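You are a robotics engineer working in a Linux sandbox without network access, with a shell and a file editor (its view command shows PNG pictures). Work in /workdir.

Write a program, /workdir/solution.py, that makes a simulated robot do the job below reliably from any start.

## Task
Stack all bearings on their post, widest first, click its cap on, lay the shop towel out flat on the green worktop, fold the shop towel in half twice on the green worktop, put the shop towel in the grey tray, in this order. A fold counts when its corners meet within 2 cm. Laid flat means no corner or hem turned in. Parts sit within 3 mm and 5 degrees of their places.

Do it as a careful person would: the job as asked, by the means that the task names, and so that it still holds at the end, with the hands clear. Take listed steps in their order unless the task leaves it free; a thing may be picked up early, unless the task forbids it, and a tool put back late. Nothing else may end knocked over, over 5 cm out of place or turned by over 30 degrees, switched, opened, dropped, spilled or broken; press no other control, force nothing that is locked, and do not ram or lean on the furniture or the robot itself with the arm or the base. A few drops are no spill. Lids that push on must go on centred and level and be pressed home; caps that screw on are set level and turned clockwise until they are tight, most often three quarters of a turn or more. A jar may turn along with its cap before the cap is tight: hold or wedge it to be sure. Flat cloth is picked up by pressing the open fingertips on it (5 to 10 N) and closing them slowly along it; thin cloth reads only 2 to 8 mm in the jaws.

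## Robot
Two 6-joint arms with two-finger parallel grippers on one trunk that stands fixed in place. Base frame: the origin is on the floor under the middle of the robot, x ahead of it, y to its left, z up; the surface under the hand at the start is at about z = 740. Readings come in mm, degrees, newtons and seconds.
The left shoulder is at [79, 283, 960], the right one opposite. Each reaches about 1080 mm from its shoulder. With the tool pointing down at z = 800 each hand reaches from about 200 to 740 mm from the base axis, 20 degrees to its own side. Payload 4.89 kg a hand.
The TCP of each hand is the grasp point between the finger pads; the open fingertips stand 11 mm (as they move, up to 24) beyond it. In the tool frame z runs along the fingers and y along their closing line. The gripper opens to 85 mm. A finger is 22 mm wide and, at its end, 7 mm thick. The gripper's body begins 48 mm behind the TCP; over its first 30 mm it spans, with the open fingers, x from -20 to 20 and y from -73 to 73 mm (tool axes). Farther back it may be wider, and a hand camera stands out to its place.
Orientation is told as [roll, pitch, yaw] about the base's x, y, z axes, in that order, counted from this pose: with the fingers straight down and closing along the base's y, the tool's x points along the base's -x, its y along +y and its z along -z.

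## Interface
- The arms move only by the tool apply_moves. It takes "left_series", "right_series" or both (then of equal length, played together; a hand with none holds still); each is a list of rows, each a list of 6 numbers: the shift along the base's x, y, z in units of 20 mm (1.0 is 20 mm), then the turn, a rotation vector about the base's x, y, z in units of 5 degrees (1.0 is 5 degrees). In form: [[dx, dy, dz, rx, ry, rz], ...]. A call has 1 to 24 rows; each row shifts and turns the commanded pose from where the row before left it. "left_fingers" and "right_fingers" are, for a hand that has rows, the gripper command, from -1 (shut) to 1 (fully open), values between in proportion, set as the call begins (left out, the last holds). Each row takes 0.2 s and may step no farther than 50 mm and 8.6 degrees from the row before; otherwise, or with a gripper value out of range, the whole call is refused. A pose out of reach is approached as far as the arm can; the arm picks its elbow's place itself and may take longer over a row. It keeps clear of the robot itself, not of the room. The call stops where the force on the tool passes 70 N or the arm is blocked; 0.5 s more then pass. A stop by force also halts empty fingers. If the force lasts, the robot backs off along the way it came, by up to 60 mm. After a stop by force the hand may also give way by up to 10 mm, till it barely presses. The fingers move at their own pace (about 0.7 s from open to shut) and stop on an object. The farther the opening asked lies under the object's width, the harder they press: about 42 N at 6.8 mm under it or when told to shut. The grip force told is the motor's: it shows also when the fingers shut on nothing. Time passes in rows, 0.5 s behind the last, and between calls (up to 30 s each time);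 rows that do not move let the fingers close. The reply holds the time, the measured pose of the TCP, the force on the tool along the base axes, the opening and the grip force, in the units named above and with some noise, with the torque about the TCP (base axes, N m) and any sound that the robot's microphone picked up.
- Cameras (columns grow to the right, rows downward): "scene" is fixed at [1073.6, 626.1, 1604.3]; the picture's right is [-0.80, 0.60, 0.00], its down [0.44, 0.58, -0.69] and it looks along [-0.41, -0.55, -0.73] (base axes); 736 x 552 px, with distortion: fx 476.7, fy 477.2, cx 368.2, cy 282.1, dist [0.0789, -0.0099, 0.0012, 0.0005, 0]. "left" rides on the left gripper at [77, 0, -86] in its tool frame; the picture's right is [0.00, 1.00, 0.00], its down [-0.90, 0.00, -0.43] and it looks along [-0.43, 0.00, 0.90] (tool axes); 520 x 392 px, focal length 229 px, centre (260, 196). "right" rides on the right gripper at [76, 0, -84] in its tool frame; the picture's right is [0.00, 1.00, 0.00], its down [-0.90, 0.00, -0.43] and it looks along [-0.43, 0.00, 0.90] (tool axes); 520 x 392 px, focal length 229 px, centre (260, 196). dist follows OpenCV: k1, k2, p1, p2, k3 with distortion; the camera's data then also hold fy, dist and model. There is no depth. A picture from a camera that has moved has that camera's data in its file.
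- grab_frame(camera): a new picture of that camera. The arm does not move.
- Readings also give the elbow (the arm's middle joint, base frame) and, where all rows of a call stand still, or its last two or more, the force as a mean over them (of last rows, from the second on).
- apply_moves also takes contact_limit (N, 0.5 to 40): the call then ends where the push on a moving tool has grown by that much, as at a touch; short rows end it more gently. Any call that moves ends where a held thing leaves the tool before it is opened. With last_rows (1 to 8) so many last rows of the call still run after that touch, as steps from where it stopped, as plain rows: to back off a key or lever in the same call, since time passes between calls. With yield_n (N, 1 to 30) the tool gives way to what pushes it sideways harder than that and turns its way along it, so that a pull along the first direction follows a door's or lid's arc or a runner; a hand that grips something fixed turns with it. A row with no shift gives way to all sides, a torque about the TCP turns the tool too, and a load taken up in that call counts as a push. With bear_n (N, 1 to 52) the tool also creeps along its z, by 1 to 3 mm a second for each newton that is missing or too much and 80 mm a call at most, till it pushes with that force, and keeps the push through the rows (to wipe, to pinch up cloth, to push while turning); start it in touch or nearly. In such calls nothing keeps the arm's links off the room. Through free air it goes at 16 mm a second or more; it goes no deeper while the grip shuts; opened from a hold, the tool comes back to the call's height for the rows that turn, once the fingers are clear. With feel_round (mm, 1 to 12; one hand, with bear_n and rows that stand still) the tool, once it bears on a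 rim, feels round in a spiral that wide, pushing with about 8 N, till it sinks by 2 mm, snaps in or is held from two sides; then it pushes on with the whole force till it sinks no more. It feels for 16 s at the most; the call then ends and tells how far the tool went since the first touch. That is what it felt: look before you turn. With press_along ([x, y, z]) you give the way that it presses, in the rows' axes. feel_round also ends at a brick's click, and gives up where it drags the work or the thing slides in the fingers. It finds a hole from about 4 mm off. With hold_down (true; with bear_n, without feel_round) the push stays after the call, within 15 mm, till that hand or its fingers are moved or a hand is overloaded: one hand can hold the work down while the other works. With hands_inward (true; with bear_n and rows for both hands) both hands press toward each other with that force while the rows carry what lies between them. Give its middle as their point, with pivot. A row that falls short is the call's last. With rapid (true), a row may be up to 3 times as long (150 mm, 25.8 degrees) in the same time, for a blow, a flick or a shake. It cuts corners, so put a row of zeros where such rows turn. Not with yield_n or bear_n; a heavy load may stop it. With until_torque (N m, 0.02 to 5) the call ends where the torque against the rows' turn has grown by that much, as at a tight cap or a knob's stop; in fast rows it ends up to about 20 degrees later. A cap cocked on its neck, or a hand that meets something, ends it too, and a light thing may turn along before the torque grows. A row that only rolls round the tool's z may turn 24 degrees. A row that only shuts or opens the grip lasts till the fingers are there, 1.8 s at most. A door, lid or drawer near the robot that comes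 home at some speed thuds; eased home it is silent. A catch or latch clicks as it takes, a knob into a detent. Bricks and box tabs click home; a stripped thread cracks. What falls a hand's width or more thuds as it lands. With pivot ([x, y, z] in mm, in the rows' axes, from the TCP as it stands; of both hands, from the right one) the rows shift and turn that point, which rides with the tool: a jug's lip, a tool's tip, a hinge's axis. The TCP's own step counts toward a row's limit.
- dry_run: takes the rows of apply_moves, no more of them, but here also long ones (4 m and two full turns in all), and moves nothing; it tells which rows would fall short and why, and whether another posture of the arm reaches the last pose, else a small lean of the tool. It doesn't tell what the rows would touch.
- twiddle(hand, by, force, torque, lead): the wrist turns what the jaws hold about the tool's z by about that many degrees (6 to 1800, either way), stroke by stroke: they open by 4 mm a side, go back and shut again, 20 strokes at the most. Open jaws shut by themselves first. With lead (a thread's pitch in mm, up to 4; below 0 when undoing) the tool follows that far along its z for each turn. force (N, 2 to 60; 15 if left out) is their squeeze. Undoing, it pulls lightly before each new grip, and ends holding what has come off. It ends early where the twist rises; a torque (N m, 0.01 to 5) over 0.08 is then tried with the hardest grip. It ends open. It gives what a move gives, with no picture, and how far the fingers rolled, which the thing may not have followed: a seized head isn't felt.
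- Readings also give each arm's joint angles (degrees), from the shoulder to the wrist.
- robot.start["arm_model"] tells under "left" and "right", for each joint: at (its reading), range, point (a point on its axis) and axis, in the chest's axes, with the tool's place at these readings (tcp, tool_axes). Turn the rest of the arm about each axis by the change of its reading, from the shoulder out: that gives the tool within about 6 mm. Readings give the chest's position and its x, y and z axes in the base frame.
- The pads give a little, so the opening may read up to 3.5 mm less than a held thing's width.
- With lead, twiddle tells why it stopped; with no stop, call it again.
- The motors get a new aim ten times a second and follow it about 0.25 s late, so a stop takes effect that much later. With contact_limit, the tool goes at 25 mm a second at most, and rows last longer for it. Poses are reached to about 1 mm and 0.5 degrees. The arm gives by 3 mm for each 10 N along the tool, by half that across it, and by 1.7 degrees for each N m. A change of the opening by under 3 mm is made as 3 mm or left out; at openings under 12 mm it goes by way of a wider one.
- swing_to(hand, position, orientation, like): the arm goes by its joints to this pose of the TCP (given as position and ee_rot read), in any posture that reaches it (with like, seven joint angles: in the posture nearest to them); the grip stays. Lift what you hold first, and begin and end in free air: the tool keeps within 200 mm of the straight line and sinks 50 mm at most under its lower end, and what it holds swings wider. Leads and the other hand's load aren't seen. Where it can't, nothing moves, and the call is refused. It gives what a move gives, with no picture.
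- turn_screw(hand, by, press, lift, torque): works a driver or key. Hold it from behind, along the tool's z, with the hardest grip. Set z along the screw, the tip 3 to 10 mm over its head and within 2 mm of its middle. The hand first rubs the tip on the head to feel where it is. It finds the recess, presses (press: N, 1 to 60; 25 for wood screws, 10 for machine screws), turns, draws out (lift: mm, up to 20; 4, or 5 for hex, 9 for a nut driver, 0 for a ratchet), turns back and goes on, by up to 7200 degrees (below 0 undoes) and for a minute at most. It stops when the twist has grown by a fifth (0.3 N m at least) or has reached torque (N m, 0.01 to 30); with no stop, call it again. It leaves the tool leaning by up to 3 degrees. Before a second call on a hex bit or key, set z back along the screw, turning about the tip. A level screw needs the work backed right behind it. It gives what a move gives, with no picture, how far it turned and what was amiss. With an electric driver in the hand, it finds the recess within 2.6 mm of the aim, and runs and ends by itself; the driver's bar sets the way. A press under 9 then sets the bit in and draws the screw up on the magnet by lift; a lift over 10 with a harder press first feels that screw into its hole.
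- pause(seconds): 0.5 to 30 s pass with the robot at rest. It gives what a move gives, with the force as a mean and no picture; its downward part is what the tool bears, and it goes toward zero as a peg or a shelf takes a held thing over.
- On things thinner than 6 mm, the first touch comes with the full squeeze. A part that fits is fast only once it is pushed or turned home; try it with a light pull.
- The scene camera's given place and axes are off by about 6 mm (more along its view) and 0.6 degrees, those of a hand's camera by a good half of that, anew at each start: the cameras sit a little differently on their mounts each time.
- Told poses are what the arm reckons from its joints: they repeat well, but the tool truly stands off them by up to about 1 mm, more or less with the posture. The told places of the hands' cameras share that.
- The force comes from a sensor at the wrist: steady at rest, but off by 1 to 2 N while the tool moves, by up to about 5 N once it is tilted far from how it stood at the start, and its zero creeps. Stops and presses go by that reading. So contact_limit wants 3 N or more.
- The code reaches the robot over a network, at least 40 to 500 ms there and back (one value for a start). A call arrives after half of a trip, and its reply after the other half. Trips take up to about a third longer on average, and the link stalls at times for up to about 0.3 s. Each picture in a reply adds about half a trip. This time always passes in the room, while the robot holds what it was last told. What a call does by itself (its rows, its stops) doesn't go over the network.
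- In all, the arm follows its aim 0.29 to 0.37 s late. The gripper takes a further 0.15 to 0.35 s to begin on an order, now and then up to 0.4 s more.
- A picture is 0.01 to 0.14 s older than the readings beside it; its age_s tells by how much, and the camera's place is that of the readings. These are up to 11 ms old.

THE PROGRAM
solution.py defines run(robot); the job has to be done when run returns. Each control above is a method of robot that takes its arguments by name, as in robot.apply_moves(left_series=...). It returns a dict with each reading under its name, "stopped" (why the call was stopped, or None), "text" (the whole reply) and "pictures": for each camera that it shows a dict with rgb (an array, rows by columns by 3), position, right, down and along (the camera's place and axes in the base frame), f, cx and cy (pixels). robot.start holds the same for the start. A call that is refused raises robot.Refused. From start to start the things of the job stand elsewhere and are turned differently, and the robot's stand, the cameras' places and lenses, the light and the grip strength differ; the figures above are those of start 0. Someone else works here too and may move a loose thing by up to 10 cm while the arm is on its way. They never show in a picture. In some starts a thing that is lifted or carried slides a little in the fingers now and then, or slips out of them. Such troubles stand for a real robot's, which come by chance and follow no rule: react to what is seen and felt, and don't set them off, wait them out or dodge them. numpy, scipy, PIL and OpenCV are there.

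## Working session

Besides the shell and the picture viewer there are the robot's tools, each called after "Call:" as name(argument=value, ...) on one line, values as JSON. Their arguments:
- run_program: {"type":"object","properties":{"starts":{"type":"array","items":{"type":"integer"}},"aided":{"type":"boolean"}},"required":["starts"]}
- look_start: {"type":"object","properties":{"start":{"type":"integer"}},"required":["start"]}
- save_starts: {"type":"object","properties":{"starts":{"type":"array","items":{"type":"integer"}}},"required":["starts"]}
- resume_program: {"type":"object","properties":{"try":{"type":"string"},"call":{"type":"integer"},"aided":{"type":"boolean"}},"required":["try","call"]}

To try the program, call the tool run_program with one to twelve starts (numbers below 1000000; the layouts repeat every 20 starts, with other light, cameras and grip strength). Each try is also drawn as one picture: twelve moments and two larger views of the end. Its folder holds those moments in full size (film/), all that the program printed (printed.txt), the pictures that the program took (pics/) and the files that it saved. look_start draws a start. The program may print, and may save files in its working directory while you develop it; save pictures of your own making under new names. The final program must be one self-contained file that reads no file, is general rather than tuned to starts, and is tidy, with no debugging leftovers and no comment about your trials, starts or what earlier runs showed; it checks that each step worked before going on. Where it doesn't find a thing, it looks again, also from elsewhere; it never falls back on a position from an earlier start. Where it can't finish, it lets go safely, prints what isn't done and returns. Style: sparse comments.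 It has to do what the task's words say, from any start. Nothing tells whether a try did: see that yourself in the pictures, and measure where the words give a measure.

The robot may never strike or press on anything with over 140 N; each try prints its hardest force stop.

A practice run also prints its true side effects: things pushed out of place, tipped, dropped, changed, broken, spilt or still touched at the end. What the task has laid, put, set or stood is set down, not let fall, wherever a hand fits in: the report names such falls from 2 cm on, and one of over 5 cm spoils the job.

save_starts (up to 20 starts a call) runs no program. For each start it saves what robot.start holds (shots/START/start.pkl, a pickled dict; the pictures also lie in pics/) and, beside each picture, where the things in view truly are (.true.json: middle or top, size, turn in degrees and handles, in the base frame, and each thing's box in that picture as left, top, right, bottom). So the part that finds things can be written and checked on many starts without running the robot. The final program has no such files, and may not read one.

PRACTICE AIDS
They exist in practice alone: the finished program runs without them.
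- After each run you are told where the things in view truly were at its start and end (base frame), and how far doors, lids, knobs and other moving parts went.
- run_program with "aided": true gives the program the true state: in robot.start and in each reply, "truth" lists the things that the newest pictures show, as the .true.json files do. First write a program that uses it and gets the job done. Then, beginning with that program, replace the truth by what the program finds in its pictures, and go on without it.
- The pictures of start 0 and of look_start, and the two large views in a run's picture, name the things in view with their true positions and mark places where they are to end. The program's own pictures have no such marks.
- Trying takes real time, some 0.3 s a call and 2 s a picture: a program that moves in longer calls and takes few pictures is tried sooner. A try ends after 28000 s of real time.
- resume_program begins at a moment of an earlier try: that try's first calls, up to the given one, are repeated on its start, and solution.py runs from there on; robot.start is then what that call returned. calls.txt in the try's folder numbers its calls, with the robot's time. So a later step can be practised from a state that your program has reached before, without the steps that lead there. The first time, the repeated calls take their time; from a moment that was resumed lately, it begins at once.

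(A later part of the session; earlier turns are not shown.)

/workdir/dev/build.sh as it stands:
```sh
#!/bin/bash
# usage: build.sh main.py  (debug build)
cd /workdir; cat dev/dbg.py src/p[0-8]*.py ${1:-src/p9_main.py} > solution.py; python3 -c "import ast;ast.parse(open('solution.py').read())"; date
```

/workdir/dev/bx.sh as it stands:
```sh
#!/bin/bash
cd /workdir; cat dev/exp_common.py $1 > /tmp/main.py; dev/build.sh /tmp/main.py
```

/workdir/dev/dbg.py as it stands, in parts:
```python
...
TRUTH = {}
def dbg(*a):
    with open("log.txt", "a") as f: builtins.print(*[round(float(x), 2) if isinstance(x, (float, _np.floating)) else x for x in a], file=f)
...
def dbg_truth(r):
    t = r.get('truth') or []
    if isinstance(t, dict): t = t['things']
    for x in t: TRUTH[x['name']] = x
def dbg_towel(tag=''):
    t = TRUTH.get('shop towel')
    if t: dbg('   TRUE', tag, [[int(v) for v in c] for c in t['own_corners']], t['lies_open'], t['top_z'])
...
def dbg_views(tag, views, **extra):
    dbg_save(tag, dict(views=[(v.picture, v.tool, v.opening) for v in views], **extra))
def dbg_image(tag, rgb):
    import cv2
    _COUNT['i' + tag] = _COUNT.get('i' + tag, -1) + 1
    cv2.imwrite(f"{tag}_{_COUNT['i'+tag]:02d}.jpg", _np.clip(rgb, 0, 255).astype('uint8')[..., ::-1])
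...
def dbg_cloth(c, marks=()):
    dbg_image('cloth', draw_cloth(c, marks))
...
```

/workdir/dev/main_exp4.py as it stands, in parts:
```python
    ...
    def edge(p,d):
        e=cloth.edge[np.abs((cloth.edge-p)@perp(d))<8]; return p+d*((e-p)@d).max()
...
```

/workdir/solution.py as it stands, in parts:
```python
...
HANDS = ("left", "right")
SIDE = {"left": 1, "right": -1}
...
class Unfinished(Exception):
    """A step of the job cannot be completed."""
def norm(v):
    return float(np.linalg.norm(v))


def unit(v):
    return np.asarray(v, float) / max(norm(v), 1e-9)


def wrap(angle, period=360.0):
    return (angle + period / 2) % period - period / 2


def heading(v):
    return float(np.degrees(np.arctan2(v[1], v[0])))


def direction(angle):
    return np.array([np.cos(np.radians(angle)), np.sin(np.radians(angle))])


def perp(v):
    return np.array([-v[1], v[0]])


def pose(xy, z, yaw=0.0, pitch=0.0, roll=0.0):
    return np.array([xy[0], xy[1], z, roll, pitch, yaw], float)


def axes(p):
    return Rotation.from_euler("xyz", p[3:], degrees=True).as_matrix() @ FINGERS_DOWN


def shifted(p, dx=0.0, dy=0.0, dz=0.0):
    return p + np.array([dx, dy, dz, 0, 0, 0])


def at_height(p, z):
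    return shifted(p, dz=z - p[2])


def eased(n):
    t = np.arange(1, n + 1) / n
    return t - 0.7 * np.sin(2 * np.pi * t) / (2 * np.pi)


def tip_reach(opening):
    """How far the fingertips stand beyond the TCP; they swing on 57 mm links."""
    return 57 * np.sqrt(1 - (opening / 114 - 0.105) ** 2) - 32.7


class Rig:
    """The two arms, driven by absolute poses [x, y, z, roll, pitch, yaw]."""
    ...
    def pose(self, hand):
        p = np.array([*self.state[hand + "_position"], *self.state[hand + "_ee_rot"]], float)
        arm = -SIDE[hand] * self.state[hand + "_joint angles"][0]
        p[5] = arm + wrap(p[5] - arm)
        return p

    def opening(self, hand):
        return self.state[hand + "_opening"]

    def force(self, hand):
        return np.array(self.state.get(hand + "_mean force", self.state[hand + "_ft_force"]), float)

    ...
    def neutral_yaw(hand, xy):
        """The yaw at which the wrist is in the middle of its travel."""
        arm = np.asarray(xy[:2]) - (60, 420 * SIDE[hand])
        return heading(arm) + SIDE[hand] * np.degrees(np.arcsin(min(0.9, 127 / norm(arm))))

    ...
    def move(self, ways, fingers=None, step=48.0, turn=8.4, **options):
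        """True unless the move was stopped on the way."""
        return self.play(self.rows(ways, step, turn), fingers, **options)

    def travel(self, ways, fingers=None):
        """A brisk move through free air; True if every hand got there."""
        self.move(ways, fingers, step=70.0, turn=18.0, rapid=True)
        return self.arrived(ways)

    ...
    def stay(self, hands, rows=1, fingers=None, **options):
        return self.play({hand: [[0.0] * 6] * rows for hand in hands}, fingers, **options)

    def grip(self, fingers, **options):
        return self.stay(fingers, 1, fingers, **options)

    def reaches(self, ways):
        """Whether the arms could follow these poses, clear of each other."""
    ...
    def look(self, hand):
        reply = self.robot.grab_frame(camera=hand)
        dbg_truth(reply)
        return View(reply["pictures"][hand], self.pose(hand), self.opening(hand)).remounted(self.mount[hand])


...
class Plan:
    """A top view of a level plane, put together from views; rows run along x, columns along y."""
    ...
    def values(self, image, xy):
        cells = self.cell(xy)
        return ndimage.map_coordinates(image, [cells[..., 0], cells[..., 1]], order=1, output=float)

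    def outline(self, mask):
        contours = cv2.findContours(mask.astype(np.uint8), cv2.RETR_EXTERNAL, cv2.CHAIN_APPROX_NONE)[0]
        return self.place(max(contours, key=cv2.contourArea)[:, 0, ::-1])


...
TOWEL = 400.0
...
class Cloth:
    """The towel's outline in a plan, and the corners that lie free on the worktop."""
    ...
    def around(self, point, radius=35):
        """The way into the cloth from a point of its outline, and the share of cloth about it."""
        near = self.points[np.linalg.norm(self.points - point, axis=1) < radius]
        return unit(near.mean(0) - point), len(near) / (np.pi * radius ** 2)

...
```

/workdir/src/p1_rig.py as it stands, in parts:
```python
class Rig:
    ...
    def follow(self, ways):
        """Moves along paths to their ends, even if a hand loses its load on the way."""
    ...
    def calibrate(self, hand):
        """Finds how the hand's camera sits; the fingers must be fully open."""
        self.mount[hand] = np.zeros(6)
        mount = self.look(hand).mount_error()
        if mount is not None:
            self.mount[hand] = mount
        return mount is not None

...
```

```bash
cd /workdir && cp src/p6_towel.py dev/old_p6.py && cat > src/p6_towel.py <<'EOF'
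LAYER = 1.4
GATHER = 24.0


class ClothHands:
    """What the two hands do with cloth."""

    def __init__(self, rig, bench):
        self.rig, self.bench = rig, bench
        self.touch = TOP + tip_reach(0)

    @staticmethod
    def hold(point, inward, depth=19.0, width=44.0, layers=1, kind=None, worth=0.0):
        """A pinch at the towel's outline: one finger just outside it, the other pushing cloth against it."""
        return Item(point=point, inward=inward, xy=point + depth * inward, width=width, layers=layers, kind=kind, worth=worth)

    def stances(self, hand, hold, later=0.0):
        """Poses for a pinch, the outer finger lower by the cloth's thickness; first the one that suits a later turn."""
        middle = self.rig.neutral_yaw(hand, hold.xy) - later / 2
        yaw = middle + wrap(heading(hold.inward) + 90 - middle, 180)
        lean = np.degrees((hold.layers - 0.6) * LAYER / (hold.width + 7))
        poses = [pose(hold.xy, self.touch, y, roll=lean * (direction(y + 90) @ hold.inward))
                 for y in (yaw, yaw - 180 * np.sign(yaw - middle))]
        return [p for p in poses if abs(p[5] - middle) + abs(later) / 2 < 172 and self.bench.clear(p, hold.width)]

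    def arrange(self, holds, later=None, sequel=None):
        """Poses for taking the holds such that the arms can also follow the sequel, or None."""
        options = [self.stances(hand, hold, (later or {}).get(hand, 0.0)) for hand, hold in holds.items()]
        for choice in itertools.product(*options):
            poses = dict(zip(holds, choice))
            after = sequel(poses) if sequel else dict.fromkeys(poses, ())
            if after and self.rig.reaches({hand: [shifted(p, dz=HOVER), p, *after[hand]] for hand, p in poses.items()}):
                return poses
        return None

    def hover(self, poses, openings):
        return self.rig.travel({hand: shifted(p, dz=HOVER) for hand, p in poses.items()}, openings)

    def pinch(self, holds, poses):
        """From above, presses the fingertips on the cloth and shuts them; True if every hand has cloth."""
        rig, todo = self.rig, dict(poses)
        for attempt in range(3):
            widths = {hand: holds[hand].width + 6 * attempt for hand in todo}
            rig.move({h: [shifted(p, dz=25), at_height(p, TOP + 4 + LAYER * holds[h].layers + tip_reach(widths[h]))]
                      for h, p in todo.items()}, widths, step=32)
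            rig.stay(todo, 6, bear_n=8)
            rig.stay(todo, 3, dict.fromkeys(todo, 0), bear_n=8)
            rig.move({hand: shifted(p, dz=14) for hand, p in todo.items()}, dict.fromkeys(todo, 0), step=8)
            todo = {h: shifted(p, *(2 * holds[h].inward)) for h, p in todo.items() if not self.has_cloth(h)}
            if not todo:
                return True
        return False

    def has_cloth(self, hand):
        return self.rig.opening(hand) > 0.95

    def let_go(self, hands, opening=32):
        self.rig.grip(dict.fromkeys(hands, opening))
        self.rig.move({h: at_height(self.rig.pose(h), max(self.touch + HOVER, self.rig.pose(h)[2])) for h in hands})

    def glide(self, ends, rows):
        """Moves from pose to pose in a number of rows, starting and ending gently."""
        starts = {hand: self.rig.pose(hand) for hand in ends}
        return self.rig.follow({h: starts[h] + eased(rows)[:, None] * (p - starts[h]) for h, p in ends.items()})

    def stretch(self, limit):
        """Draws the hands apart till the cloth is taut; gives their distance."""
        rig = self.rig
        ends = {hand: rig.pose(hand) for hand in HANDS}
        chord = (ends["left"] - ends["right"])[:2]
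        extra = (limit - norm(chord)) / 2
        if extra > 2:
            rig.move({h: shifted(p, *(SIDE[h] * extra * unit(chord))) for h, p in ends.items()}, step=6, contact_limit=3.5)
        return norm((rig.pose("left") - rig.pose("right"))[:2])

    def smooth(self, corner, middle, layers):
        """One hand holds the towel down while the other strokes a turned-up corner outward."""
        rig, out = self.rig, -corner.inward
        for wiper, holder in sorted((HANDS, HANDS[::-1]), key=lambda hands: -SIDE[hands[0]] * out[1]):
            start = corner.tip - 62 * out
            pin = middle - max(0.0, 175 - norm(start - middle)) * out
            for beyond in (12, 0):
                end = corner.tip + beyond * out
                holds = {wiper: self.hold(end, out, 0, 0, 0.6), holder: self.hold(pin, out, 0, 0, 0.6)}
                ways = lambda p: {wiper: [shifted(p[wiper], *(start - end))], holder: [p[holder]]}
                poses = self.arrange(holds, sequel=ways)
                if not poses:
                    continue
                stroke = shifted(poses[wiper], dz=2.8 + LAYER * layers)
                down = {wiper: shifted(stroke, *(start - end)), holder: shifted(poses[holder], dz=LAYER * layers - 2.2)}
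                if not self.hover(down, dict.fromkeys(HANDS, 0)):
                    return False
                rig.move({hand: [shifted(p, dz=40), shifted(p, dz=12), shifted(p, dz=4), p] for hand, p in down.items()})
                rig.move({wiper: stroke}, step=12)
                rig.move({wiper: [shifted(stroke, dz=30), shifted(stroke, dz=HOVER)],
                          holder: [down[holder], shifted(down[holder], dz=HOVER)]})
                return True
        return False


class TowelJob(ClothHands):
    """Flattens the towel, folds it twice and puts it in the tray."""

    def __init__(self, rig, bench):
        super().__init__(rig, bench)
        self.chance = np.random.default_rng(1)
        self.placed = []

    def survey(self):
        rig, bench = self.rig, self.bench
        x, y = bench.spot
        rig.travel({"left": PARK["left"], "right": pose((max(x - 70, 380), y), 1090, pitch=8)}, dict.fromkeys(HANDS, 85))
        views = [rig.look("right")]
        rig.travel({"right": pose((min(x + 190, 760), y), 1070, pitch=5)})
        views.append(rig.look("right"))
        cloth = Cloth(Plan(views, (bench.front - 20, y - 330), (x + 380, y + 330), TOP + 2))
        dbg_views("survey", views, spot=bench.spot, front=bench.front, mount=rig.mount)
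        dbg_towel("survey")
        if not cloth.found:
            raise Unfinished("the towel is not in sight")
        dbg("survey", rig.state["clock"], cloth.cover, np.round(cloth.sides), np.array([c.blunt for c in cloth.frame]), [(c.tip.round(), round(c.quality, 2), c.kind) for c in cloth.corners if c.quality > 0.3])
        dbg_cloth(cloth)
        return cloth

    @staticmethod
    def is_open(cloth):
        return cloth.cover > 0.92 and min(cloth.sides) > 0.93 * TOWEL and max(cloth.sides) < 1.05 * TOWEL

    def is_flat(self, cloth):
        return cloth.cover > 0.95 and min(cloth.sides) > 0.955 * TOWEL and self.is_open(cloth) and all(
            corner.blunt < 9.5 for corner in cloth.frame)

    def holds(self, cloth):
        """Places to take the towel by: its corners, as far as they are known, and points of its outline."""
        if self.is_open(cloth):
            tips = [min(cloth.edge, key=lambda p: norm(p - c.tip)) for c in cloth.frame]
            return [self.hold(tip, c.inward, kind=k % 2, worth=0.7) for k, (tip, c) in enumerate(zip(tips, cloth.frame))], []
        corners = [self.hold(c.tip, c.inward, kind=c.kind, worth=min(c.quality, 0.7) / 0.7)
                   for c in cloth.corners if c.quality > 0.36]
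        for place, kind in self.placed:
            near = cloth.edge[np.linalg.norm(cloth.edge - place, axis=1) < 45]
            if len(near) and all(norm(c.point - place) > 60 for c in corners):
                point = min(near[::3], key=lambda p: cloth.around(p)[1])
                corners.append(self.hold(point, cloth.around(point)[0], 22, 50, kind=kind, worth=0.6))
        others = []
        for point in cloth.edge[::20]:
            inward, share = cloth.around(point)
            if share < 0.53 and all(norm(c.point - point) > 70 for c in corners):
                others.append(self.hold(point, inward, 22, 54, worth=0.5 - share))
        return corners, others

    def pairs(self, cloth):
        """Holds for the left and the right hand, the most promising first."""
        corners, others = self.holds(cloth)
        rated = []
        for a, b in itertools.combinations(corners + others, 2):
            chord = b.xy - a.xy
            if norm(chord) < 150:
                continue
            rating = a.worth + b.worth + min(norm(chord), 330) / 400 + self.chance.normal(0, 0.05)
            hem = a.kind is not None and b.kind is not None
            if hem and (a.kind == b.kind or norm(chord) > TOWEL + 10):
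                continue
            if a.kind is not None:
                rating += 2.0 if hem else 0.8 * min(abs(unit(chord) @ perp(unit(cloth.centre - a.xy))), 0.55) / 0.55
            for left, right in ((a, b), (b, a)):
                across = unit(left.xy - right.xy)
                flips = (cloth.centre - left.xy) @ perp(across) < 0
                if across[1] > -0.35:
                    rated.append((rating + 0.25 * across[1] + 0.7 * (hem and flips), {"left": left, "right": right}, flips))
        return [entry[1:] for entry in sorted(rated, key=lambda r: -r[0])]

    @staticmethod
    def turns(holds, flips):
        """How far each wrist turns between taking the towel and laying it out."""
        chord = holds["left"].xy - holds["right"].xy
        slants = {hand: wrap(heading(hold.inward) - heading(chord) + 90) for hand, hold in holds.items()}
        return {hand: wrap(90 - heading(chord)) - 2 * slant * (flips and abs(slant) < 70) for hand, slant in slants.items()}

    def abreast(self, centre, z, span, angle, yaws):
        """Poses of the hands at the ends of a chord that points from the right hand to the left."""
        poses = {}
        for hand, yaw in yaws.items():
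            xy = centre + SIDE[hand] * span / 2 * direction(angle)
            middle = self.rig.neutral_yaw(hand, xy)
            poses[hand] = pose(xy, z, np.clip(yaw, middle - 168, middle + 168))
        return poses

    def lifting(self, poses, turns):
        """The way from a pinch up to where the towel hangs free, across the place for it."""
        chord = (poses["left"] - poses["right"])[:2]
        start, angle, span = (poses["left"] + poses["right"])[:2] / 2, heading(chord), norm(chord)
        x, y = self.bench.spot
        aloft, slack = np.array([max(x - 150, 400), y]), max(min(span, 300), 0.8 * span)
        path = [self.abreast(start + t * (aloft - start), self.touch + 14 + min(1.0, 0.25 + t) * (TOWEL + 6),
                             span + t * (slack - span), angle + t * wrap(90 - angle),
                             {hand: poses[hand][5] + t * turns[hand] for hand in HANDS}) for t in np.r_[0, eased(10)]]
        return {hand: [p[hand] for p in path] for hand in HANDS}

    def laying(self, span, yaws):
        """The way that draws the hanging towel out on the worktop, away from the robot."""
        x, y = self.bench.spot
        end, high, low = x + TOWEL / 2 - GATHER, self.touch + TOWEL + 20, self.touch + RELEASE
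        path = [self.abreast(np.array([end - (1 - t) * (TOWEL + 45), y]), high + min(1.0, 1.03 * t) * (low - high),
                             min(span, np.interp(t, (0.45, 0.8), (span, TOWEL + 10))), 90, yaws) for t in np.r_[0, eased(22)]]
        return {hand: [p[hand] for p in path] for hand in yaws}

    def spread(self, cloth):
        """Takes the towel by two points, stretches it in the air and draws it out on the worktop."""
        rig = self.rig
        for holds, flips in self.pairs(cloth)[:16]:
            turns = self.turns(holds, flips)

            def sequel(poses):
                up = self.lifting(poses, turns)
                down = self.laying(350, {hand: poses[hand][5] + turns[hand] for hand in HANDS})
                return {hand: [up[hand][5], up[hand][-1], down[hand][0], down[hand][-1]] for hand in HANDS}

            poses = self.arrange(holds, turns, sequel)
            if poses:
                break
        else:
            return False
        dbg("spread", [(h.xy.round(), h.kind, round(h.worth, 2)) for h in holds.values()], turns, flips)
        self.placed = []
        if not self.hover(poses, {hand: holds[hand].width for hand in HANDS}):
            return True
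        self.pinch(holds, poses)
        if any(map(self.has_cloth, HANDS)):
            rig.follow(self.lifting(poses, turns))
        if all(map(self.has_cloth, HANDS)):
            self.stretch(1.4 * TOWEL)
        holding = [hand for hand in HANDS if self.has_cloth(hand)]
        span = norm((rig.pose("left") - rig.pose("right"))[:2]) - 8 if len(holding) == 2 else 0.0
        dbg("   taut", span, holding)
        if len(holding) == 1:
            rig.travel({hand: PARK[hand] for hand in HANDS if hand not in holding})
        if holding:
            path = self.laying(span, {hand: poses[hand][5] + turns[hand] for hand in holding})
            self.glide({hand: way[0] for hand, way in path.items()}, 7)
            rig.follow({hand: way[:1] * 2 + way for hand, way in path.items()})
            self.placed = [(rig.pose(hand)[:2] + (12, 12 * SIDE[hand]), holds[hand].kind) for hand in holding
                           if holds[hand].kind is not None and self.has_cloth(hand)]
        self.let_go(HANDS)
        return True

    def flatten(self, tries):
        for _ in range(tries):
            cloth = self.survey()
            if self.is_open(cloth) and not self.is_flat(cloth):
                turned = [corner for corner in cloth.frame if corner.blunt > 8]
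                if [corner for corner in turned if self.smooth(corner, cloth.centre, 1)]:
                    cloth = self.survey()
            if self.is_flat(cloth):
                return cloth
            self.spread(cloth)
        return self.survey()

    def arc(self, starts, ends, shares):
        """Poses on the way of a fold, at shares of it."""
        height = 0.42 * np.mean([norm((ends[hand] - starts[hand])[:2]) for hand in HANDS])
        inward = unit((starts["right"] - starts["left"])[:2])
        return {hand: [shifted(starts[hand] + s * (ends[hand] - starts[hand]), *(SIDE[hand] * 6 * min(1.0, 8 * s, 8 - 8 * s) * inward),
                               dz=height * abs(np.sin(np.pi * s)) ** 0.8) for s in shares] for hand in HANDS}

    def fold(self, cloth, moves, layers):
        """Carries two corners of the frame onto two others; moves holds the pair of corners for each hand."""
        rig = self.rig
        movers, targets = ({hand: cloth.frame[moves[hand][k]] for hand in HANDS} for k in (0, 1))
        holds = {hand: self.hold(c.tip + min(c.blunt, 8) / 2 * c.inward, c.inward, 18, layers=layers) for hand, c in movers.items()}
        turns = {hand: wrap(heading(targets[hand].inward) - heading(movers[hand].inward)) for hand in HANDS}

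        def landing(poses):
            return {hand: pose(targets[hand].tip + 1.41 * GATHER * targets[hand].inward, self.touch + 4 + 2 * layers * LAYER,
                               poses[hand][5] + turns[hand]) for hand in HANDS}

        def sequel(poses):
            ends = landing(poses)
            return all(self.bench.clear(p, 0) for p in ends.values()) and self.arc(poses, ends, (0.5, 1.0))

        poses = self.arrange(holds, turns, sequel)
        if not poses:
            return False
        self.hover(poses, {hand: holds[hand].width for hand in HANDS})
        dbg_views("hover", [rig.look(h) for h in HANDS], mount=rig.mount)
        before = dbg_corners(rig, "before")
        if not self.pinch(holds, poses):
            self.let_go(HANDS, 50)
            return True
        starts, ends = {hand: rig.pose(hand) for hand in HANDS}, landing(poses)
        across = unit((starts["left"] - starts["right"])[:2])
        tension = (rig.force("right") - rig.force("left"))[:2] @ across / 2
        span = norm((starts["left"] - starts["right"])[:2]) - max(0.0, tension - 1)
        pinched = dbg_corners(rig, "pinched")
        shares = eased(22 if layers == 1 else 20)
        pause = int(np.searchsorted(shares, 0.8))
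        rig.follow(self.arc(starts, ends, shares[:pause + 1]))
        dbg_views("mid", [rig.look(h) for h in HANDS], mount=rig.mount)
        mid = dbg_corners(rig, "mid")
        for hand in HANDS:
            along = unit(targets[hand].tip - movers[hand].tip)
            j = np.linalg.norm(before - targets[hand].tip, axis=1).argmin()
            gather = norm(targets[hand].tip - movers[hand].tip) - (targets[hand].tip + pinched[j] - before[j] - starts[hand][:2]) @ along
            ends[hand][:2] = targets[hand].tip + mid[j] - before[j] - gather * along
            dbg("   gather", hand, gather, "shift", pinched[j] - before[j], mid[j] - before[j], "span", span, tension)
        chord = (ends["left"] - ends["right"])[:2]
        for hand in HANDS:
            ends[hand][:2] -= SIDE[hand] * (norm(chord) - span) / 2 * unit(chord)
        rig.follow(self.arc(starts, ends, shares[pause + 1:]))
        dbg_corners(rig, "laid")
        dbg_views("laid", [rig.look(h) for h in HANDS], mount=rig.mount)
        self.let_go(HANDS)
        return True
EOF
cat >> dev/dbg.py <<'EOF'
def dbg_corners(rig, tag):
    if 'truth' in rig.robot.start:
        for cam in ('right', 'left', 'scene'):
            r = rig.robot.grab_frame(camera=cam); dbg_truth(r)
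            t = r.get('truth') or []
            if any(x['name'] == 'shop towel' for x in (t['things'] if isinstance(t, dict) else t)): break
        dbg_towel(tag)
        return _np.array(TRUTH['shop towel']['own_corners'])[:, :2]
def dbg_gaps(tag):
    t = TRUTH.get('shop towel')
    if t:
        C = _np.array(t['own_corners'])[:, :2]
        dbg('GAPS', tag, _np.sort([_np.linalg.norm(C[i] - C[j]) for i in range(4) for j in range(i)]).round(), t['lies_open'])
EOF
cat > dev/exp_common.py <<'EOF'
TOP=740.0
HOVER=130.0
PARK={"left":pose((430,470),1050),"right":pose((430,-520),1050)}
RELEASE=8
def setup(robot,overview=True):
    dbg(time.time()); dbg_truth(robot.start)
    rig=Rig(robot)
    views=[]
    for k,(l,r) in enumerate((((500,330),(500,-130)),((720,170),(720,-330)),((480,60),(500,-560)))):
        rig.travel({'left':pose(l,1100,0,8),'right':pose(r,1100,0,8)},dict.fromkeys(HANDS,85))
        if k==0: [rig.calibrate(h) for h in HANDS]
        views+=[rig.look(h) for h in HANDS]
    dbg_views('overview',views,mount=rig.mount)
    post=np.array(TRUTH['bearing post']['centre']); W=post[:2]+(274,-350)
    tr=TRUTH['grey tray']; tc=np.array(tr.get('top',tr.get('centre')))[:2]; ty=wrap(tr['yaw'],90)
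    ymax=tc[1]+130*(abs(np.cos(np.radians(ty)))+abs(np.sin(np.radians(ty))))
    def clear(p,w):
        cam=p[:3]+axes(p)@[77,0,-86]
        for s in (1,-1):
            f=p[:2]+s*(w/2+4)*axes(p)[:2,1]
            if (np.abs(f-W-(-189,390))<(168,113)).all() or max(abs((f-tc)@direction(ty)),abs((f-tc)@direction(ty+90)))<140: return False
        return norm(cam[:2]-post[:2])>70
    bench=Item(front=W[0]-394,spot=np.array([max(W[0]-394+28,340)+197,max((ymax+W[1]+285)/2,W[1]+285-222)]),clear=clear,tc=tc,ty=ty)
    return rig,bench,TowelJob(rig,bench)
EOF
cat > dev/m10.py <<'EOF'
def run(robot):
    global RELEASE
    rig,bench,job=setup(robot)
    key=int(robot.start['left_position'][0]); RELEASE=(8,20)[key%2]; mode=('spine','open','spine','closed')[key//2%4]
    dbg('RELEASE',RELEASE,mode)
    cloth=job.flatten(5)
    dbg('FLAT',job.is_flat(cloth))
    if not job.is_open(cloth): return
    if not job.fold(cloth,{'left':(0,1),'right':(3,2)},1): dbg('no fold 1'); return
    cloth=job.survey(); dbg_gaps('fold1')
    for k in (1,2): job.smooth(cloth.frame[k],cloth.centre,2)
    cloth=job.survey(); dbg_gaps('fold1 wiped')
    up=job.fold(cloth,{'left':(1,2),'right':(0,3)},2)
    if not up and not job.fold(cloth,{'left':(2,1),'right':(3,0)},2): dbg('no fold 2'); return
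    cloth=job.survey(); dbg_gaps('fold2')
    job.smooth(cloth.frame[2 if up else 1],cloth.centre,4)
    cloth=job.survey(); dbg_gaps('fold2 wiped')
    F=cloth.frame; tc,ty=bench.tc,bench.ty
    if mode=='spine':
        a,b=(F[0],F[1]) if up else (F[2],F[3])
        h=job.hold((a.tip+b.tip)/2,unit(a.inward+b.inward),20,50,4); L=180; way=ty-90; reach=95
    else:
        c=F[(2 if up else 1) if mode=='open' else (0 if up else 3)]
        h=job.hold(c.tip,c.inward,24,56,4); L=245; way=ty-135; reach=115
    d=direction(way); turn=wrap(way-heading(-h.inward))
    def seq(P):
        p=P['right']; yaw=p[5]+turn
        return {'right':[shifted(p,*(L*0.6*h.inward),dz=L+70),pose(tc-230*d,job.touch+L+70,yaw),pose(tc-230*d,job.touch+L+18,yaw),pose(tc-90*d,job.touch+L+8,yaw),pose(tc+reach*d,job.touch+14,yaw)]}
    P=job.arrange({'right':h},{'right':turn},seq)
    if P and job.hover(P,{'right':h.width}) and job.pinch({'right':h},P):
        w=seq(P)['right']
        job.glide({'right':w[0]},10); dbg_corners(rig,'carry')
        job.glide({'right':w[1]},12); job.glide({'right':w[2]},4); dbg_corners(rig,'before rim')
        rig.follow({'right':[*np.linspace(w[2],w[3],8),*(w[3]+eased(14)[:,None]*(w[4]-w[3]))]}); dbg_corners(rig,'in tray')
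        job.let_go(['right'])
        rig.travel({'right':pose(tc+(30,0),1000,0,15)},{'right':85}); v=rig.look('right'); dbg_views('tray',[v],mount=rig.mount); dbg_towel('tray'); dbg_gaps('tray')
        dbg_image('cloth',Plan([v],tc-200,tc+200,750).rgb)
    else: dbg('no transfer')
    dbg(time.time())
EOF
dev/bx.sh dev/m10.py; python3 -m pyflakes solution.py 2>/dev/null | head
```

```text
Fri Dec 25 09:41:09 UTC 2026
```

```bash
cd /workdir && cat > dev/fake.py <<'EOF'
import pickle,sys,os,numpy as np,itertools
from scipy.spatial.transform import Rotation as Ro
os.makedirs('/tmp/fake',exist_ok=True); os.chdir('/tmp/fake'); open('log.txt','w')
class Fake:
    class Refused(Exception): pass
    def __init__(s,start,files):
        s.start=pickle.load(open(f'/workdir/shots/{start}/start.pkl','rb')); s.s={k:v for k,v in s.start.items() if k!='pictures'}
        s.sv=[pickle.load(open(f,'rb')) for f in files]; s.k=0; s.n=0; s.start['truth']=list(s.sv[0][1].values())
    def check(s,kw):
        n={len(kw[h+'_series']) for h in('left','right') if h+'_series' in kw}; assert len(n)==1 and 1<=n.pop()<=24,kw
    def dry_run(s,**kw): s.check(kw); return {'text':'ok'}
    def apply_moves(s,**kw):
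        s.check(kw); s.s=dict(s.s); s.s['stopped']=None; s.s['text']=''
        for h in('left','right'):
            if h+'_fingers' in kw: assert h+'_series' in kw; s.s[h+'_opening']=max(2,(kw[h+'_fingers']+1)*42.5)
            for r in kw.get(h+'_series',[]):
                r=np.array(r); m=3 if kw.get('rapid') else 1
                assert np.linalg.norm(r[:3])*20<=50*m and np.linalg.norm(r[3:])*5<=8.6*m,r
                s.s[h+'_position']=list(np.array(s.s[h+'_position'])+r[:3]*20)
                s.s[h+'_ee_rot']=list((Ro.from_rotvec(r[3:]*5,degrees=True)*Ro.from_euler('xyz',s.s[h+'_ee_rot'],degrees=True)).as_euler('xyz',degrees=True))
                p=s.s[h+'_position']; sg=1 if h=='left' else -1; a=np.array(p[:2])-(60,420*sg)
                s.s[h+'_joint angles']=[-sg*(np.degrees(np.arctan2(a[1],a[0]))+sg*np.degrees(np.arcsin(min(.9,127/np.linalg.norm(a)))))]+[0]*6
        s.s['clock']+=1; return s.s
    def grab_frame(s,camera):
        p=s.s['right_position']
        if camera=='right' and abs(p[2]-1090)<1: s.k=min(s.k+1,len(s.sv)); i=0
        else: i=1
        d,T=s.sv[max(s.k-1,0)]
        return {'pictures':{camera:d['views'][i][0]},'truth':list(T.values())}
if __name__=='__main__':
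    g={}; exec(open('/workdir/solution.py').read(),g)
    g['run'](Fake(int(sys.argv[1]),['/workdir/'+f for f in sys.argv[2:]]))
EOF
time python3 dev/fake.py 0 runs/007_start0/survey_00.pkl runs/007_start0/survey_01.pkl runs/007_start0/survey_03.pkl runs/007_start0/survey_04.pkl runs/007_start0/survey_04.pkl  runs/007_start0/survey_04.pkl; grep -v " mv " /tmp/fake/log.txt | cut -c1-200 | tail -32
```

```text
survey 95.0 0.95 [393. 392. 386. 388.] [15.4  4.   6.7  2.5] [(array([452.,  33.]), np.float64(0.8), 0), (array([845.,  30.]), np.float64(0.64), 1), (array([ 845., -353.]), np.float64(0.48), 0)]
FLAT False
   TRUE before [[450, 30, 749], [842, 30, 741], [844, -357, 743], [465, -348, 752]] 0.97 752.0
   TRUE pinched [[450, 30, 749], [842, 30, 741], [844, -357, 743], [465, -348, 752]] 0.97 752.0
   TRUE mid [[450, 30, 749], [842, 30, 741], [844, -357, 743], [465, -348, 752]] 0.97 752.0
   gather left 15.93 shift [0. 0.] [0. 0.] span 358.84 0.0
   gather right 13.57 shift [0. 0.] [0. 0.] span 358.84 0.0
   TRUE laid [[450, 30, 749], [842, 30, 741], [844, -357, 743], [465, -348, 752]] 0.97 752.0
   TRUE survey [[450, 30, 749], [842, 30, 741], [844, -357, 743], [465, -348, 752]] 0.97 752.0
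survey 106.0 0.95 [393. 392. 386. 388.] [15.4  4.   6.7  2.5] [(array([452.,  33.]), np.float64(0.8), 0), (array([845.,  30.]), np.float64(0.64), 1), (array([ 845., -353.]), np.float64(0.48), 0)]
GAPS fold1 [378. 379. 387. 392. 534. 552.] 0.97
   TRUE survey [[450, 30, 749], [842, 30, 741], [844, -357, 743], [465, -348, 752]] 0.97 752.0
survey 116.0 0.95 [393. 392. 386. 388.] [15.4  4.   6.7  2.5] [(array([452.,  33.]), np.float64(0.8), 0), (array([845.,  30.]), np.float64(0.64), 1), (array([ 845., -353.]), np.float64(0.48), 0)]
GAPS fold1 wiped [378. 379. 387. 392. 534. 552.] 0.97
   TRUE before [[450, 30, 749], [842, 30, 741], [844, -357, 743], [465, -348, 752]] 0.97 752.0
   TRUE pinched [[450, 30, 749], [842, 30, 741], [844, -357, 743], [465, -348, 752]] 0.97 752.0
   TRUE mid [[450, 30, 749], [842, 30, 741], [844, -357, 743], [465, -348, 752]] 0.97 752.0
   gather left 14.0 shift [0. 0.] [0. 0.] span 362.17 0.0
   gather right 15.24 shift [0. 0.] [0. 0.] span 362.17 0.0
   TRUE laid [[450, 30, 749], [842, 30, 741], [844, -357, 743], [465, -348, 752]] 0.97 752.0
   TRUE survey [[450, 30, 749], [842, 30, 741], [844, -357, 743], [465, -348, 752]] 0.97 752.0
survey 127.0 0.95 [393. 392. 386. 388.] [15.4  4.   6.7  2.5] [(array([452.,  33.]), np.float64(0.8), 0), (array([845.,  30.]), np.float64(0.64), 1), (array([ 845., -353.]), np.float64(0.48), 0)]
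GAPS fold2 [378. 379. 387. 392. 534. 552.] 0.97
   TRUE survey [[450, 30, 749], [842, 30, 741], [844, -357, 743], [465, -348, 752]] 0.97 752.0
survey 133.0 0.95 [393. 392. 386. 388.] [15.4  4.   6.7  2.5] [(array([452.,  33.]), np.float64(0.8), 0), (array([845.,  30.]), np.float64(0.64), 1), (array([ 845., -353.]), np.float64(0.48), 0)]
GAPS fold2 wiped [378. 379. 387. 392. 534. 552.] 0.97
   TRUE carry [[450, 30, 749], [842, 30, 741], [844, -357, 743], [465, -348, 752]] 0.97 752.0
   TRUE before rim [[450, 30, 749], [842, 30, 741], [844, -357, 743], [465, -348, 752]] 0.97 752.0
   TRUE in tray [[450, 30, 749], [842, 30, 741], [844, -357, 743], [465, -348, 752]] 0.97 752.0
   TRUE tray [[450, 30, 749], [842, 30, 741], [844, -357, 743], [465, -348, 752]] 0.97 752.0
GAPS tray [378. 379. 387. 392. 534. 552.] 0.97
1798191692.26
real	0m3.244s
user	0m3.306s
sys	0m0.255s
```

Call:
run_program(starts=[0,3,9,12,16,18], aided=true)

```text
start 0: the program ran to its end; ended at 116 s after 59 calls; force stops 0; side effects: none; picture: runs/011_start0/film.png
truly, at the start (base frame, mm): white-sealed bearing middle [726.0, 240.0, 755.0], turned -90.0 degrees; black-sealed bearing middle [644.0, 118.0, 756.0], turned -90.0 degrees; blue-sealed bearing middle [611.0, 220.0, 756.0], turned -28.0 degrees; red-sealed bearing middle [723.0, 87.0, 755.0], turned 39.0 degrees; green-sealed bearing middle [612.0, 293.0, 752.0], turned -130.0 degrees; orange-sealed bearing middle [736.0, 170.0, 754.0], turned -90.0 degrees; brown-sealed bearing middle [676.0, 180.0, 753.0], turned -90.0 degrees; keeper cap middle [478.0, 225.0, 758.0], turned 77.0 degrees; shop towel middle [712.0, -206.0, 761.0], its own corners [[684.0, -205.0, 741.0], [627.0, -290.0, 759.0], [769.0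, -255.0, 741.0], [806.0, -76.0, 744.0]], 25% lying open; green worktop top [797.0, -210.0, 740.0], turned -90.0 degrees; grey tray top [603.0, -550.0, 744.0], turned -84.0 degrees; bearing post middle [523.0, 140.0, 804.0], turned -90.0 degrees; bearing board middle [608.0, 180.0, 744.0], turned -90.0 degrees
truly, at the end (base frame, mm): white-sealed bearing middle [726.0, 240.0, 755.0], turned -90.0 degrees; black-sealed bearing middle [644.0, 118.0, 756.0], turned -90.0 degrees; blue-sealed bearing middle [611.0, 220.0, 756.0], turned -28.0 degrees; red-sealed bearing middle [723.0, 87.0, 755.0], turned 39.0 degrees; green-sealed bearing middle [612.0, 293.0, 752.0], turned -130.0 degrees; orange-sealed bearing middle [736.0, 170.0, 754.0], turned -90.0 degrees; brown-sealed bearing middle [676.0, 180.0, 753.0], turned -90.0 degrees; keeper cap middle [478.0, 225.0, 758.0], turned 77.0 degrees; shop towel middle [637.0, -135.0, 741.0], its own corners [[819.0, -326.0, 757.0], [433.0, -324.0, 741.0], [453.0, 70.0, 748.0], [831.0, 44.0, 756.0]], 99% lying open; green worktop top [797.0, -210.0, 740.0], turned -90.0 degrees; grey tray top [603.0, -550.0, 744.0], turned -84.0 degrees; bearing post middle [523.0, 140.0, 804.0], turned -90.0 degrees

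start 3: the program ran to its end; ended at 53 s after 134 calls; force stops 0; side effects: none; picture: runs/011_start3/film.png
truly, at the start (base frame, mm): white-sealed bearing middle [422.0, 139.0, 755.0], turned -42.0 degrees; black-sealed bearing middle [586.0, 1.0, 756.0], turned -104.0 degrees; blue-sealed bearing middle [593.0, 161.0, 756.0], turned 147.0 degrees; red-sealed bearing middle [698.0, -3.0, 755.0], turned -157.0 degrees; green-sealed bearing middle [510.0, 170.0, 754.0], turned 81.0 degrees; orange-sealed bearing middle [686.0, 70.0, 754.0], turned -90.0 degrees; brown-sealed bearing middle [584.0, 91.0, 753.0], turned -154.0 degrees; keeper cap middle [731.0, 176.0, 749.0], turned -28.0 degrees; shop towel middle [639.0, -328.0, 760.0], its own corners [[608.0, -322.0, 741.0], [528.0, -388.0, 742.0], [689.0, -396.0, 744.0], [767.0, -225.0, 741.0]], 27% lying open; green worktop top [747.0, -310.0, 740.0], turned -90.0 degrees; grey tray top [555.0, -615.0, 744.0], turned -109.0 degrees; bearing board middle [558.0, 80.0, 744.0], turned -90.0 degrees; bearing post middle [473.0, 40.0, 804.0], turned -90.0 degrees
truly, at the end (base frame, mm): white-sealed bearing middle [422.0, 139.0, 755.0], turned -42.0 degrees; black-sealed bearing middle [586.0, 1.0, 756.0], turned -104.0 degrees; blue-sealed bearing middle [593.0, 161.0, 756.0], turned 147.0 degrees; red-sealed bearing middle [698.0, -3.0, 755.0], turned -157.0 degrees; green-sealed bearing middle [510.0, 170.0, 754.0], turned 81.0 degrees; orange-sealed bearing middle [686.0, 70.0, 754.0], turned -90.0 degrees; brown-sealed bearing middle [584.0, 91.0, 753.0], turned -154.0 degrees; keeper cap middle [731.0, 176.0, 749.0], turned -28.0 degrees; shop towel middle [639.0, -328.0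, 760.0], its own corners [[608.0, -322.0, 741.0], [528.0, -388.0, 742.0], [689.0, -396.0, 744.0], [767.0, -225.0, 741.0]], 27% lying open; green worktop top [747.0, -310.0, 740.0], turned -90.0 degrees; grey tray top [555.0, -615.0, 744.0], turned -109.0 degrees; new copper coil middle [708.0, 560.0, 759.0], turned -90.0 degrees

start 9: the program ran to its end; ended at 222 s after 137 calls; force stops 0; side effects: none; picture: runs/011_start9/film.png
truly, at the start (base frame, mm): white-sealed bearing middle [576.0, 240.0, 755.0], turned -90.0 degrees; black-sealed bearing middle [462.0, 104.0, 756.0], turned 154.0 degrees; blue-sealed bearing middle [495.0, 292.0, 754.0], turned -112.0 degrees; red-sealed bearing middle [563.0, 77.0, 755.0], turned 36.0 degrees; green-sealed bearing middle [291.0, 186.0, 752.0], turned -65.0 degrees; orange-sealed bearing middle [586.0, 170.0, 754.0], turned -90.0 degrees; brown-sealed bearing middle [487.0, 189.0, 753.0], turned 47.0 degrees; keeper cap middle [622.0, 295.0, 753.0], turned 85.0 degrees; shop towel middle [564.0, -126.0, 759.0], its own corners [[536.0, -137.0, 741.0], [503.0, -233.0, 741.0], [659.0, -168.0, 757.0], [611.0, 42.0, 741.0]], 29% lying open; green worktop top [647.0, -210.0, 740.0], turned -90.0 degrees; grey tray top [474.0, -513.0, 744.0], turned -90.0 degrees; bearing board middle [458.0, 180.0, 744.0], turned -90.0 degrees; bearing post middle [373.0, 140.0, 804.0], turned -90.0 degrees; new copper coil middle [608.0, 660.0, 759.0], turned -90.0 degrees
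truly, at the end (base frame, mm): white-sealed bearing middle [576.0, 240.0, 755.0], turned -90.0 degrees; black-sealed bearing middle [462.0, 104.0, 756.0], turned 154.0 degrees; blue-sealed bearing middle [495.0, 292.0, 754.0], turned -112.0 degrees; red-sealed bearing middle [563.0, 77.0, 755.0], turned 36.0 degrees; green-sealed bearing middle [291.0, 186.0, 752.0], turned -65.0 degrees; orange-sealed bearing middle [586.0, 170.0, 754.0], turned -90.0 degrees; brown-sealed bearing middle [487.0, 189.0, 753.0], turned 47.0 degrees; keeper cap middle [622.0, 295.0, 753.0], turned 85.0 degrees; shop towel middle [469.0, -552.0, 755.0], its own corners [[559.0, -423.0, 747.0], [547.0, -516.0, 745.0], [531.0, -489.0, 747.0], [574.0, -459.0, 746.0]], 27% lying open; green worktop top [647.0, -210.0, 740.0], turned -90.0 degrees; grey tray top [474.0, -513.0, 744.0], turned -90.0 degrees; grey tray middle [474.0, -513.0, 757.0], turned -90.0 degrees; blue t-shirt middle [745.0, -572.0, 784.0], its own corners (two of the hem, then the upper outer ends) [[651.0, -580.0, 743.0], [755.0, -554.0, 742.0], [664.0, -698.0, 752.0], [676.0, -513.0, 741.0]], the middle of its top edge [854.0, -604.0, 744.0], 12% lying open; new copper coil middle [608.0, 660.0, 759.0], turned -90.0 degrees; bearing board middle [458.0, 180.0, 744.0], turned -90.0 degrees; bearing post middle [373.0, 140.0, 804.0], turned -90.0 degrees

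start 12: the program ran to its end; ended at 268 s after 161 calls; force stops 1, the hardest at 70 N; side effects: none; picture: runs/011_start12/film.png
truly, at the start (base frame, mm): white-sealed bearing middle [599.0, 308.0, 755.0], turned -46.0 degrees; black-sealed bearing middle [494.0, 134.0, 756.0], turned -11.0 degrees; blue-sealed bearing middle [504.0, 318.0, 756.0], turned -111.0 degrees; red-sealed bearing middle [580.0, 158.0, 755.0], turned -90.0 degrees; green-sealed bearing middle [363.0, 267.0, 754.0], turned 28.0 degrees; orange-sealed bearing middle [586.0, 220.0, 754.0], turned -90.0 degrees; brown-sealed bearing middle [526.0, 230.0, 753.0], turned -90.0 degrees; keeper cap middle [282.0, 240.0, 752.0], turned 91.0 degrees; shop towel middle [492.0, -133.0, 760.0], its own corners [[463.0, -139.0, 741.0], [420.0, -234.0, 742.0], [568.0, -192.0, 741.0], [549.0, 1.0, 742.0]], 24% lying open; green worktop top [647.0, -160.0, 740.0], turned -90.0 degrees; grey tray top [457.0, -462.0, 744.0], turned -60.0 degrees; bearing board middle [458.0, 230.0, 744.0], turned -90.0 degrees; bearing post middle [373.0, 190.0, 804.0], turned -90.0 degrees; new copper coil middle [608.0, 710.0, 759.0], turned -90.0 degrees
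truly, at the end (base frame, mm): white-sealed bearing middle [599.0, 308.0, 755.0], turned -46.0 degrees; black-sealed bearing middle [494.0, 134.0, 756.0], turned -11.0 degrees; blue-sealed bearing middle [504.0, 318.0, 756.0], turned -111.0 degrees; red-sealed bearing middle [580.0, 158.0, 755.0], turned -90.0 degrees; green-sealed bearing middle [363.0, 267.0, 754.0], turned 28.0 degrees; orange-sealed bearing middle [586.0, 220.0, 754.0], turned -90.0 degrees; brown-sealed bearing middle [526.0, 230.0, 753.0], turned -90.0 degrees; keeper cap middle [282.0, 240.0, 752.0], turned 91.0 degrees; shop towel middle [477.0, -478.0, 752.0], its own corners [[470.0, -453.0, 754.0], [385.0, -496.0, 748.0], [338.0, -443.0, 747.0], [374.0, -370.0, 751.0]], 27% lying open; green worktop top [647.0, -160.0, 740.0], turned -90.0 degrees; grey tray top [457.0, -462.0, 744.0], turned -60.0 degrees; grey tray middle [457.0, -462.0, 757.0], turned -60.0 degrees; blue t-shirt middle [745.0, -522.0, 784.0], its own corners (two of the hem, then the upper outer ends) [[651.0, -530.0, 743.0], [755.0, -504.0, 742.0], [664.0, -648.0, 752.0], [676.0, -463.0, 741.0]], the middle of its top edge [854.0, -554.0, 744.0], 12% lying open; bearing board middle [458.0, 230.0, 744.0], turned -90.0 degrees; bearing post middle [373.0, 190.0, 804.0], turned -90.0 degrees; new copper coil middle [608.0, 710.0, 759.0], turned -90.0 degrees

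start 16: the program ran to its end; ended at 111 s after 58 calls; force stops 0; side effects: none; picture: runs/011_start16/film.png
truly, at the start (base frame, mm): white-sealed bearing middle [622.0, 348.0, 755.0], turned -20.0 degrees; black-sealed bearing middle [574.0, 215.0, 756.0], turned -18.0 degrees; blue-sealed bearing middle [527.0, 352.0, 756.0], turned -138.0 degrees; red-sealed bearing middle [684.0, 196.0, 755.0], turned 12.0 degrees; green-sealed bearing middle [392.0, 306.0, 752.0], turned -8.0 degrees; orange-sealed bearing middle [686.0, 270.0, 754.0], turned -90.0 degrees; brown-sealed bearing middle [626.0, 280.0, 753.0], turned -90.0 degrees; keeper cap middle [416.0, 356.0, 758.0], turned 14.0 degrees; shop towel middle [653.0, -65.0, 761.0], its own corners [[623.0, -74.0, 741.0], [595.0, -176.0, 745.0], [728.0, -124.0, 741.0], [730.0, 77.0, 741.0]], 24% lying open; green worktop top [747.0, -110.0, 740.0], turned -90.0 degrees; grey tray top [588.0, -474.0, 744.0], turned -89.0 degrees; bearing post middle [473.0, 240.0, 804.0], turned -90.0 degrees; bearing board middle [558.0, 280.0, 744.0], turned -90.0 degrees
truly, at the end (base frame, mm): white-sealed bearing middle [622.0, 348.0, 755.0], turned -20.0 degrees; black-sealed bearing middle [574.0, 215.0, 756.0], turned -18.0 degrees; blue-sealed bearing middle [527.0, 352.0, 756.0], turned -138.0 degrees; red-sealed bearing middle [684.0, 196.0, 755.0], turned 12.0 degrees; green-sealed bearing middle [392.0, 306.0, 752.0], turned -8.0 degrees; orange-sealed bearing middle [686.0, 270.0, 754.0], turned -90.0 degrees; brown-sealed bearing middle [626.0, 280.0, 753.0], turned -90.0 degrees; keeper cap middle [416.0, 356.0, 758.0], turned 14.0 degrees; shop towel middle [592.0,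 -42.0, 741.0], its own corners [[783.0, -233.0, 753.0], [395.0, -240.0, 750.0], [398.0, 154.0, 741.0], [784.0, 145.0, 760.0]], 99% lying open; green worktop top [747.0, -110.0, 740.0], turned -90.0 degrees; grey tray top [588.0, -474.0, 744.0], turned -89.0 degrees; bearing post middle [473.0, 240.0, 804.0], turned -90.0 degrees; bearing board middle [558.0, 280.0, 744.0], turned -90.0 degrees

start 18: the program ran to its end; ended at 335 s after 177 calls; force stops 1, the hardest at 107 N; side effects: none; picture: runs/011_start18/film.png
truly, at the start (base frame, mm): white-sealed bearing middle [566.0, 263.0, 755.0], turned 170.0 degrees; black-sealed bearing middle [464.0, 87.0, 756.0], turned -26.0 degrees; blue-sealed bearing middle [316.0, 292.0, 754.0], turned 75.0 degrees; red-sealed bearing middle [556.0, 111.0, 755.0], turned -67.0 degrees; green-sealed bearing middle [244.0, 284.0, 752.0], turned -154.0 degrees; orange-sealed bearing middle [536.0, 170.0, 754.0], turned -90.0 degrees; brown-sealed bearing middle [434.0, 174.0, 753.0], turned -69.0 degrees; keeper cap middle [377.0, 61.0, 749.0], turned 2.0 degrees; shop towel middle [496.0, -235.0, 761.0], its own corners [[473.0, -200.0, 741.0], [391.0, -275.0, 743.0], [514.0, -350.0, 750.0], [615.0, -136.0, 741.0]], 25% lying open; green worktop top [597.0, -210.0, 740.0], turned -90.0 degrees; red scrap tray middle [678.0, 630.0, 757.0], turned -90.0 degrees; new copper coil middle [558.0, 660.0, 759.0], turned -90.0 degrees
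truly, at the end (base frame, mm): white-sealed bearing middle [566.0, 263.0, 755.0], turned 170.0 degrees; blue-sealed bearing middle [316.0, 292.0, 754.0], turned 75.0 degrees; green-sealed bearing middle [244.0, 284.0, 752.0], turned -154.0 degrees; shop towel middle [401.0, -535.0, 754.0], its own corners [[279.0, -458.0, 756.0], [299.0, -454.0, 751.0], [457.0, -582.0, 784.0], [319.0, -469.0, 751.0]], 22% lying open; green worktop top [597.0, -210.0, 740.0], turned -90.0 degrees; grey tray top [400.0, -506.0, 744.0], turned -80.0 degrees; grey tray middle [400.0, -506.0, 757.0], turned -80.0 degrees; blue t-shirt middle [695.0, -572.0, 784.0], its own corners (two of the hem, then the upper outer ends) [[601.0, -580.0, 743.0], [705.0, -554.0, 742.0], [614.0, -698.0, 752.0], [626.0, -513.0, 741.0]], the middle of its top edge [804.0, -604.0, 744.0], 12% lying open; new copper coil middle [558.0, 660.0, 759.0], turned -90.0 degrees; bearing board middle [408.0, 180.0, 744.0], turned -90.0 degrees; red scrap tray middle [678.0, 630.0, 757.0], turned -90.0 degrees; bearing post middle [323.0, 140.0, 804.0], turned -90.0 degrees
```

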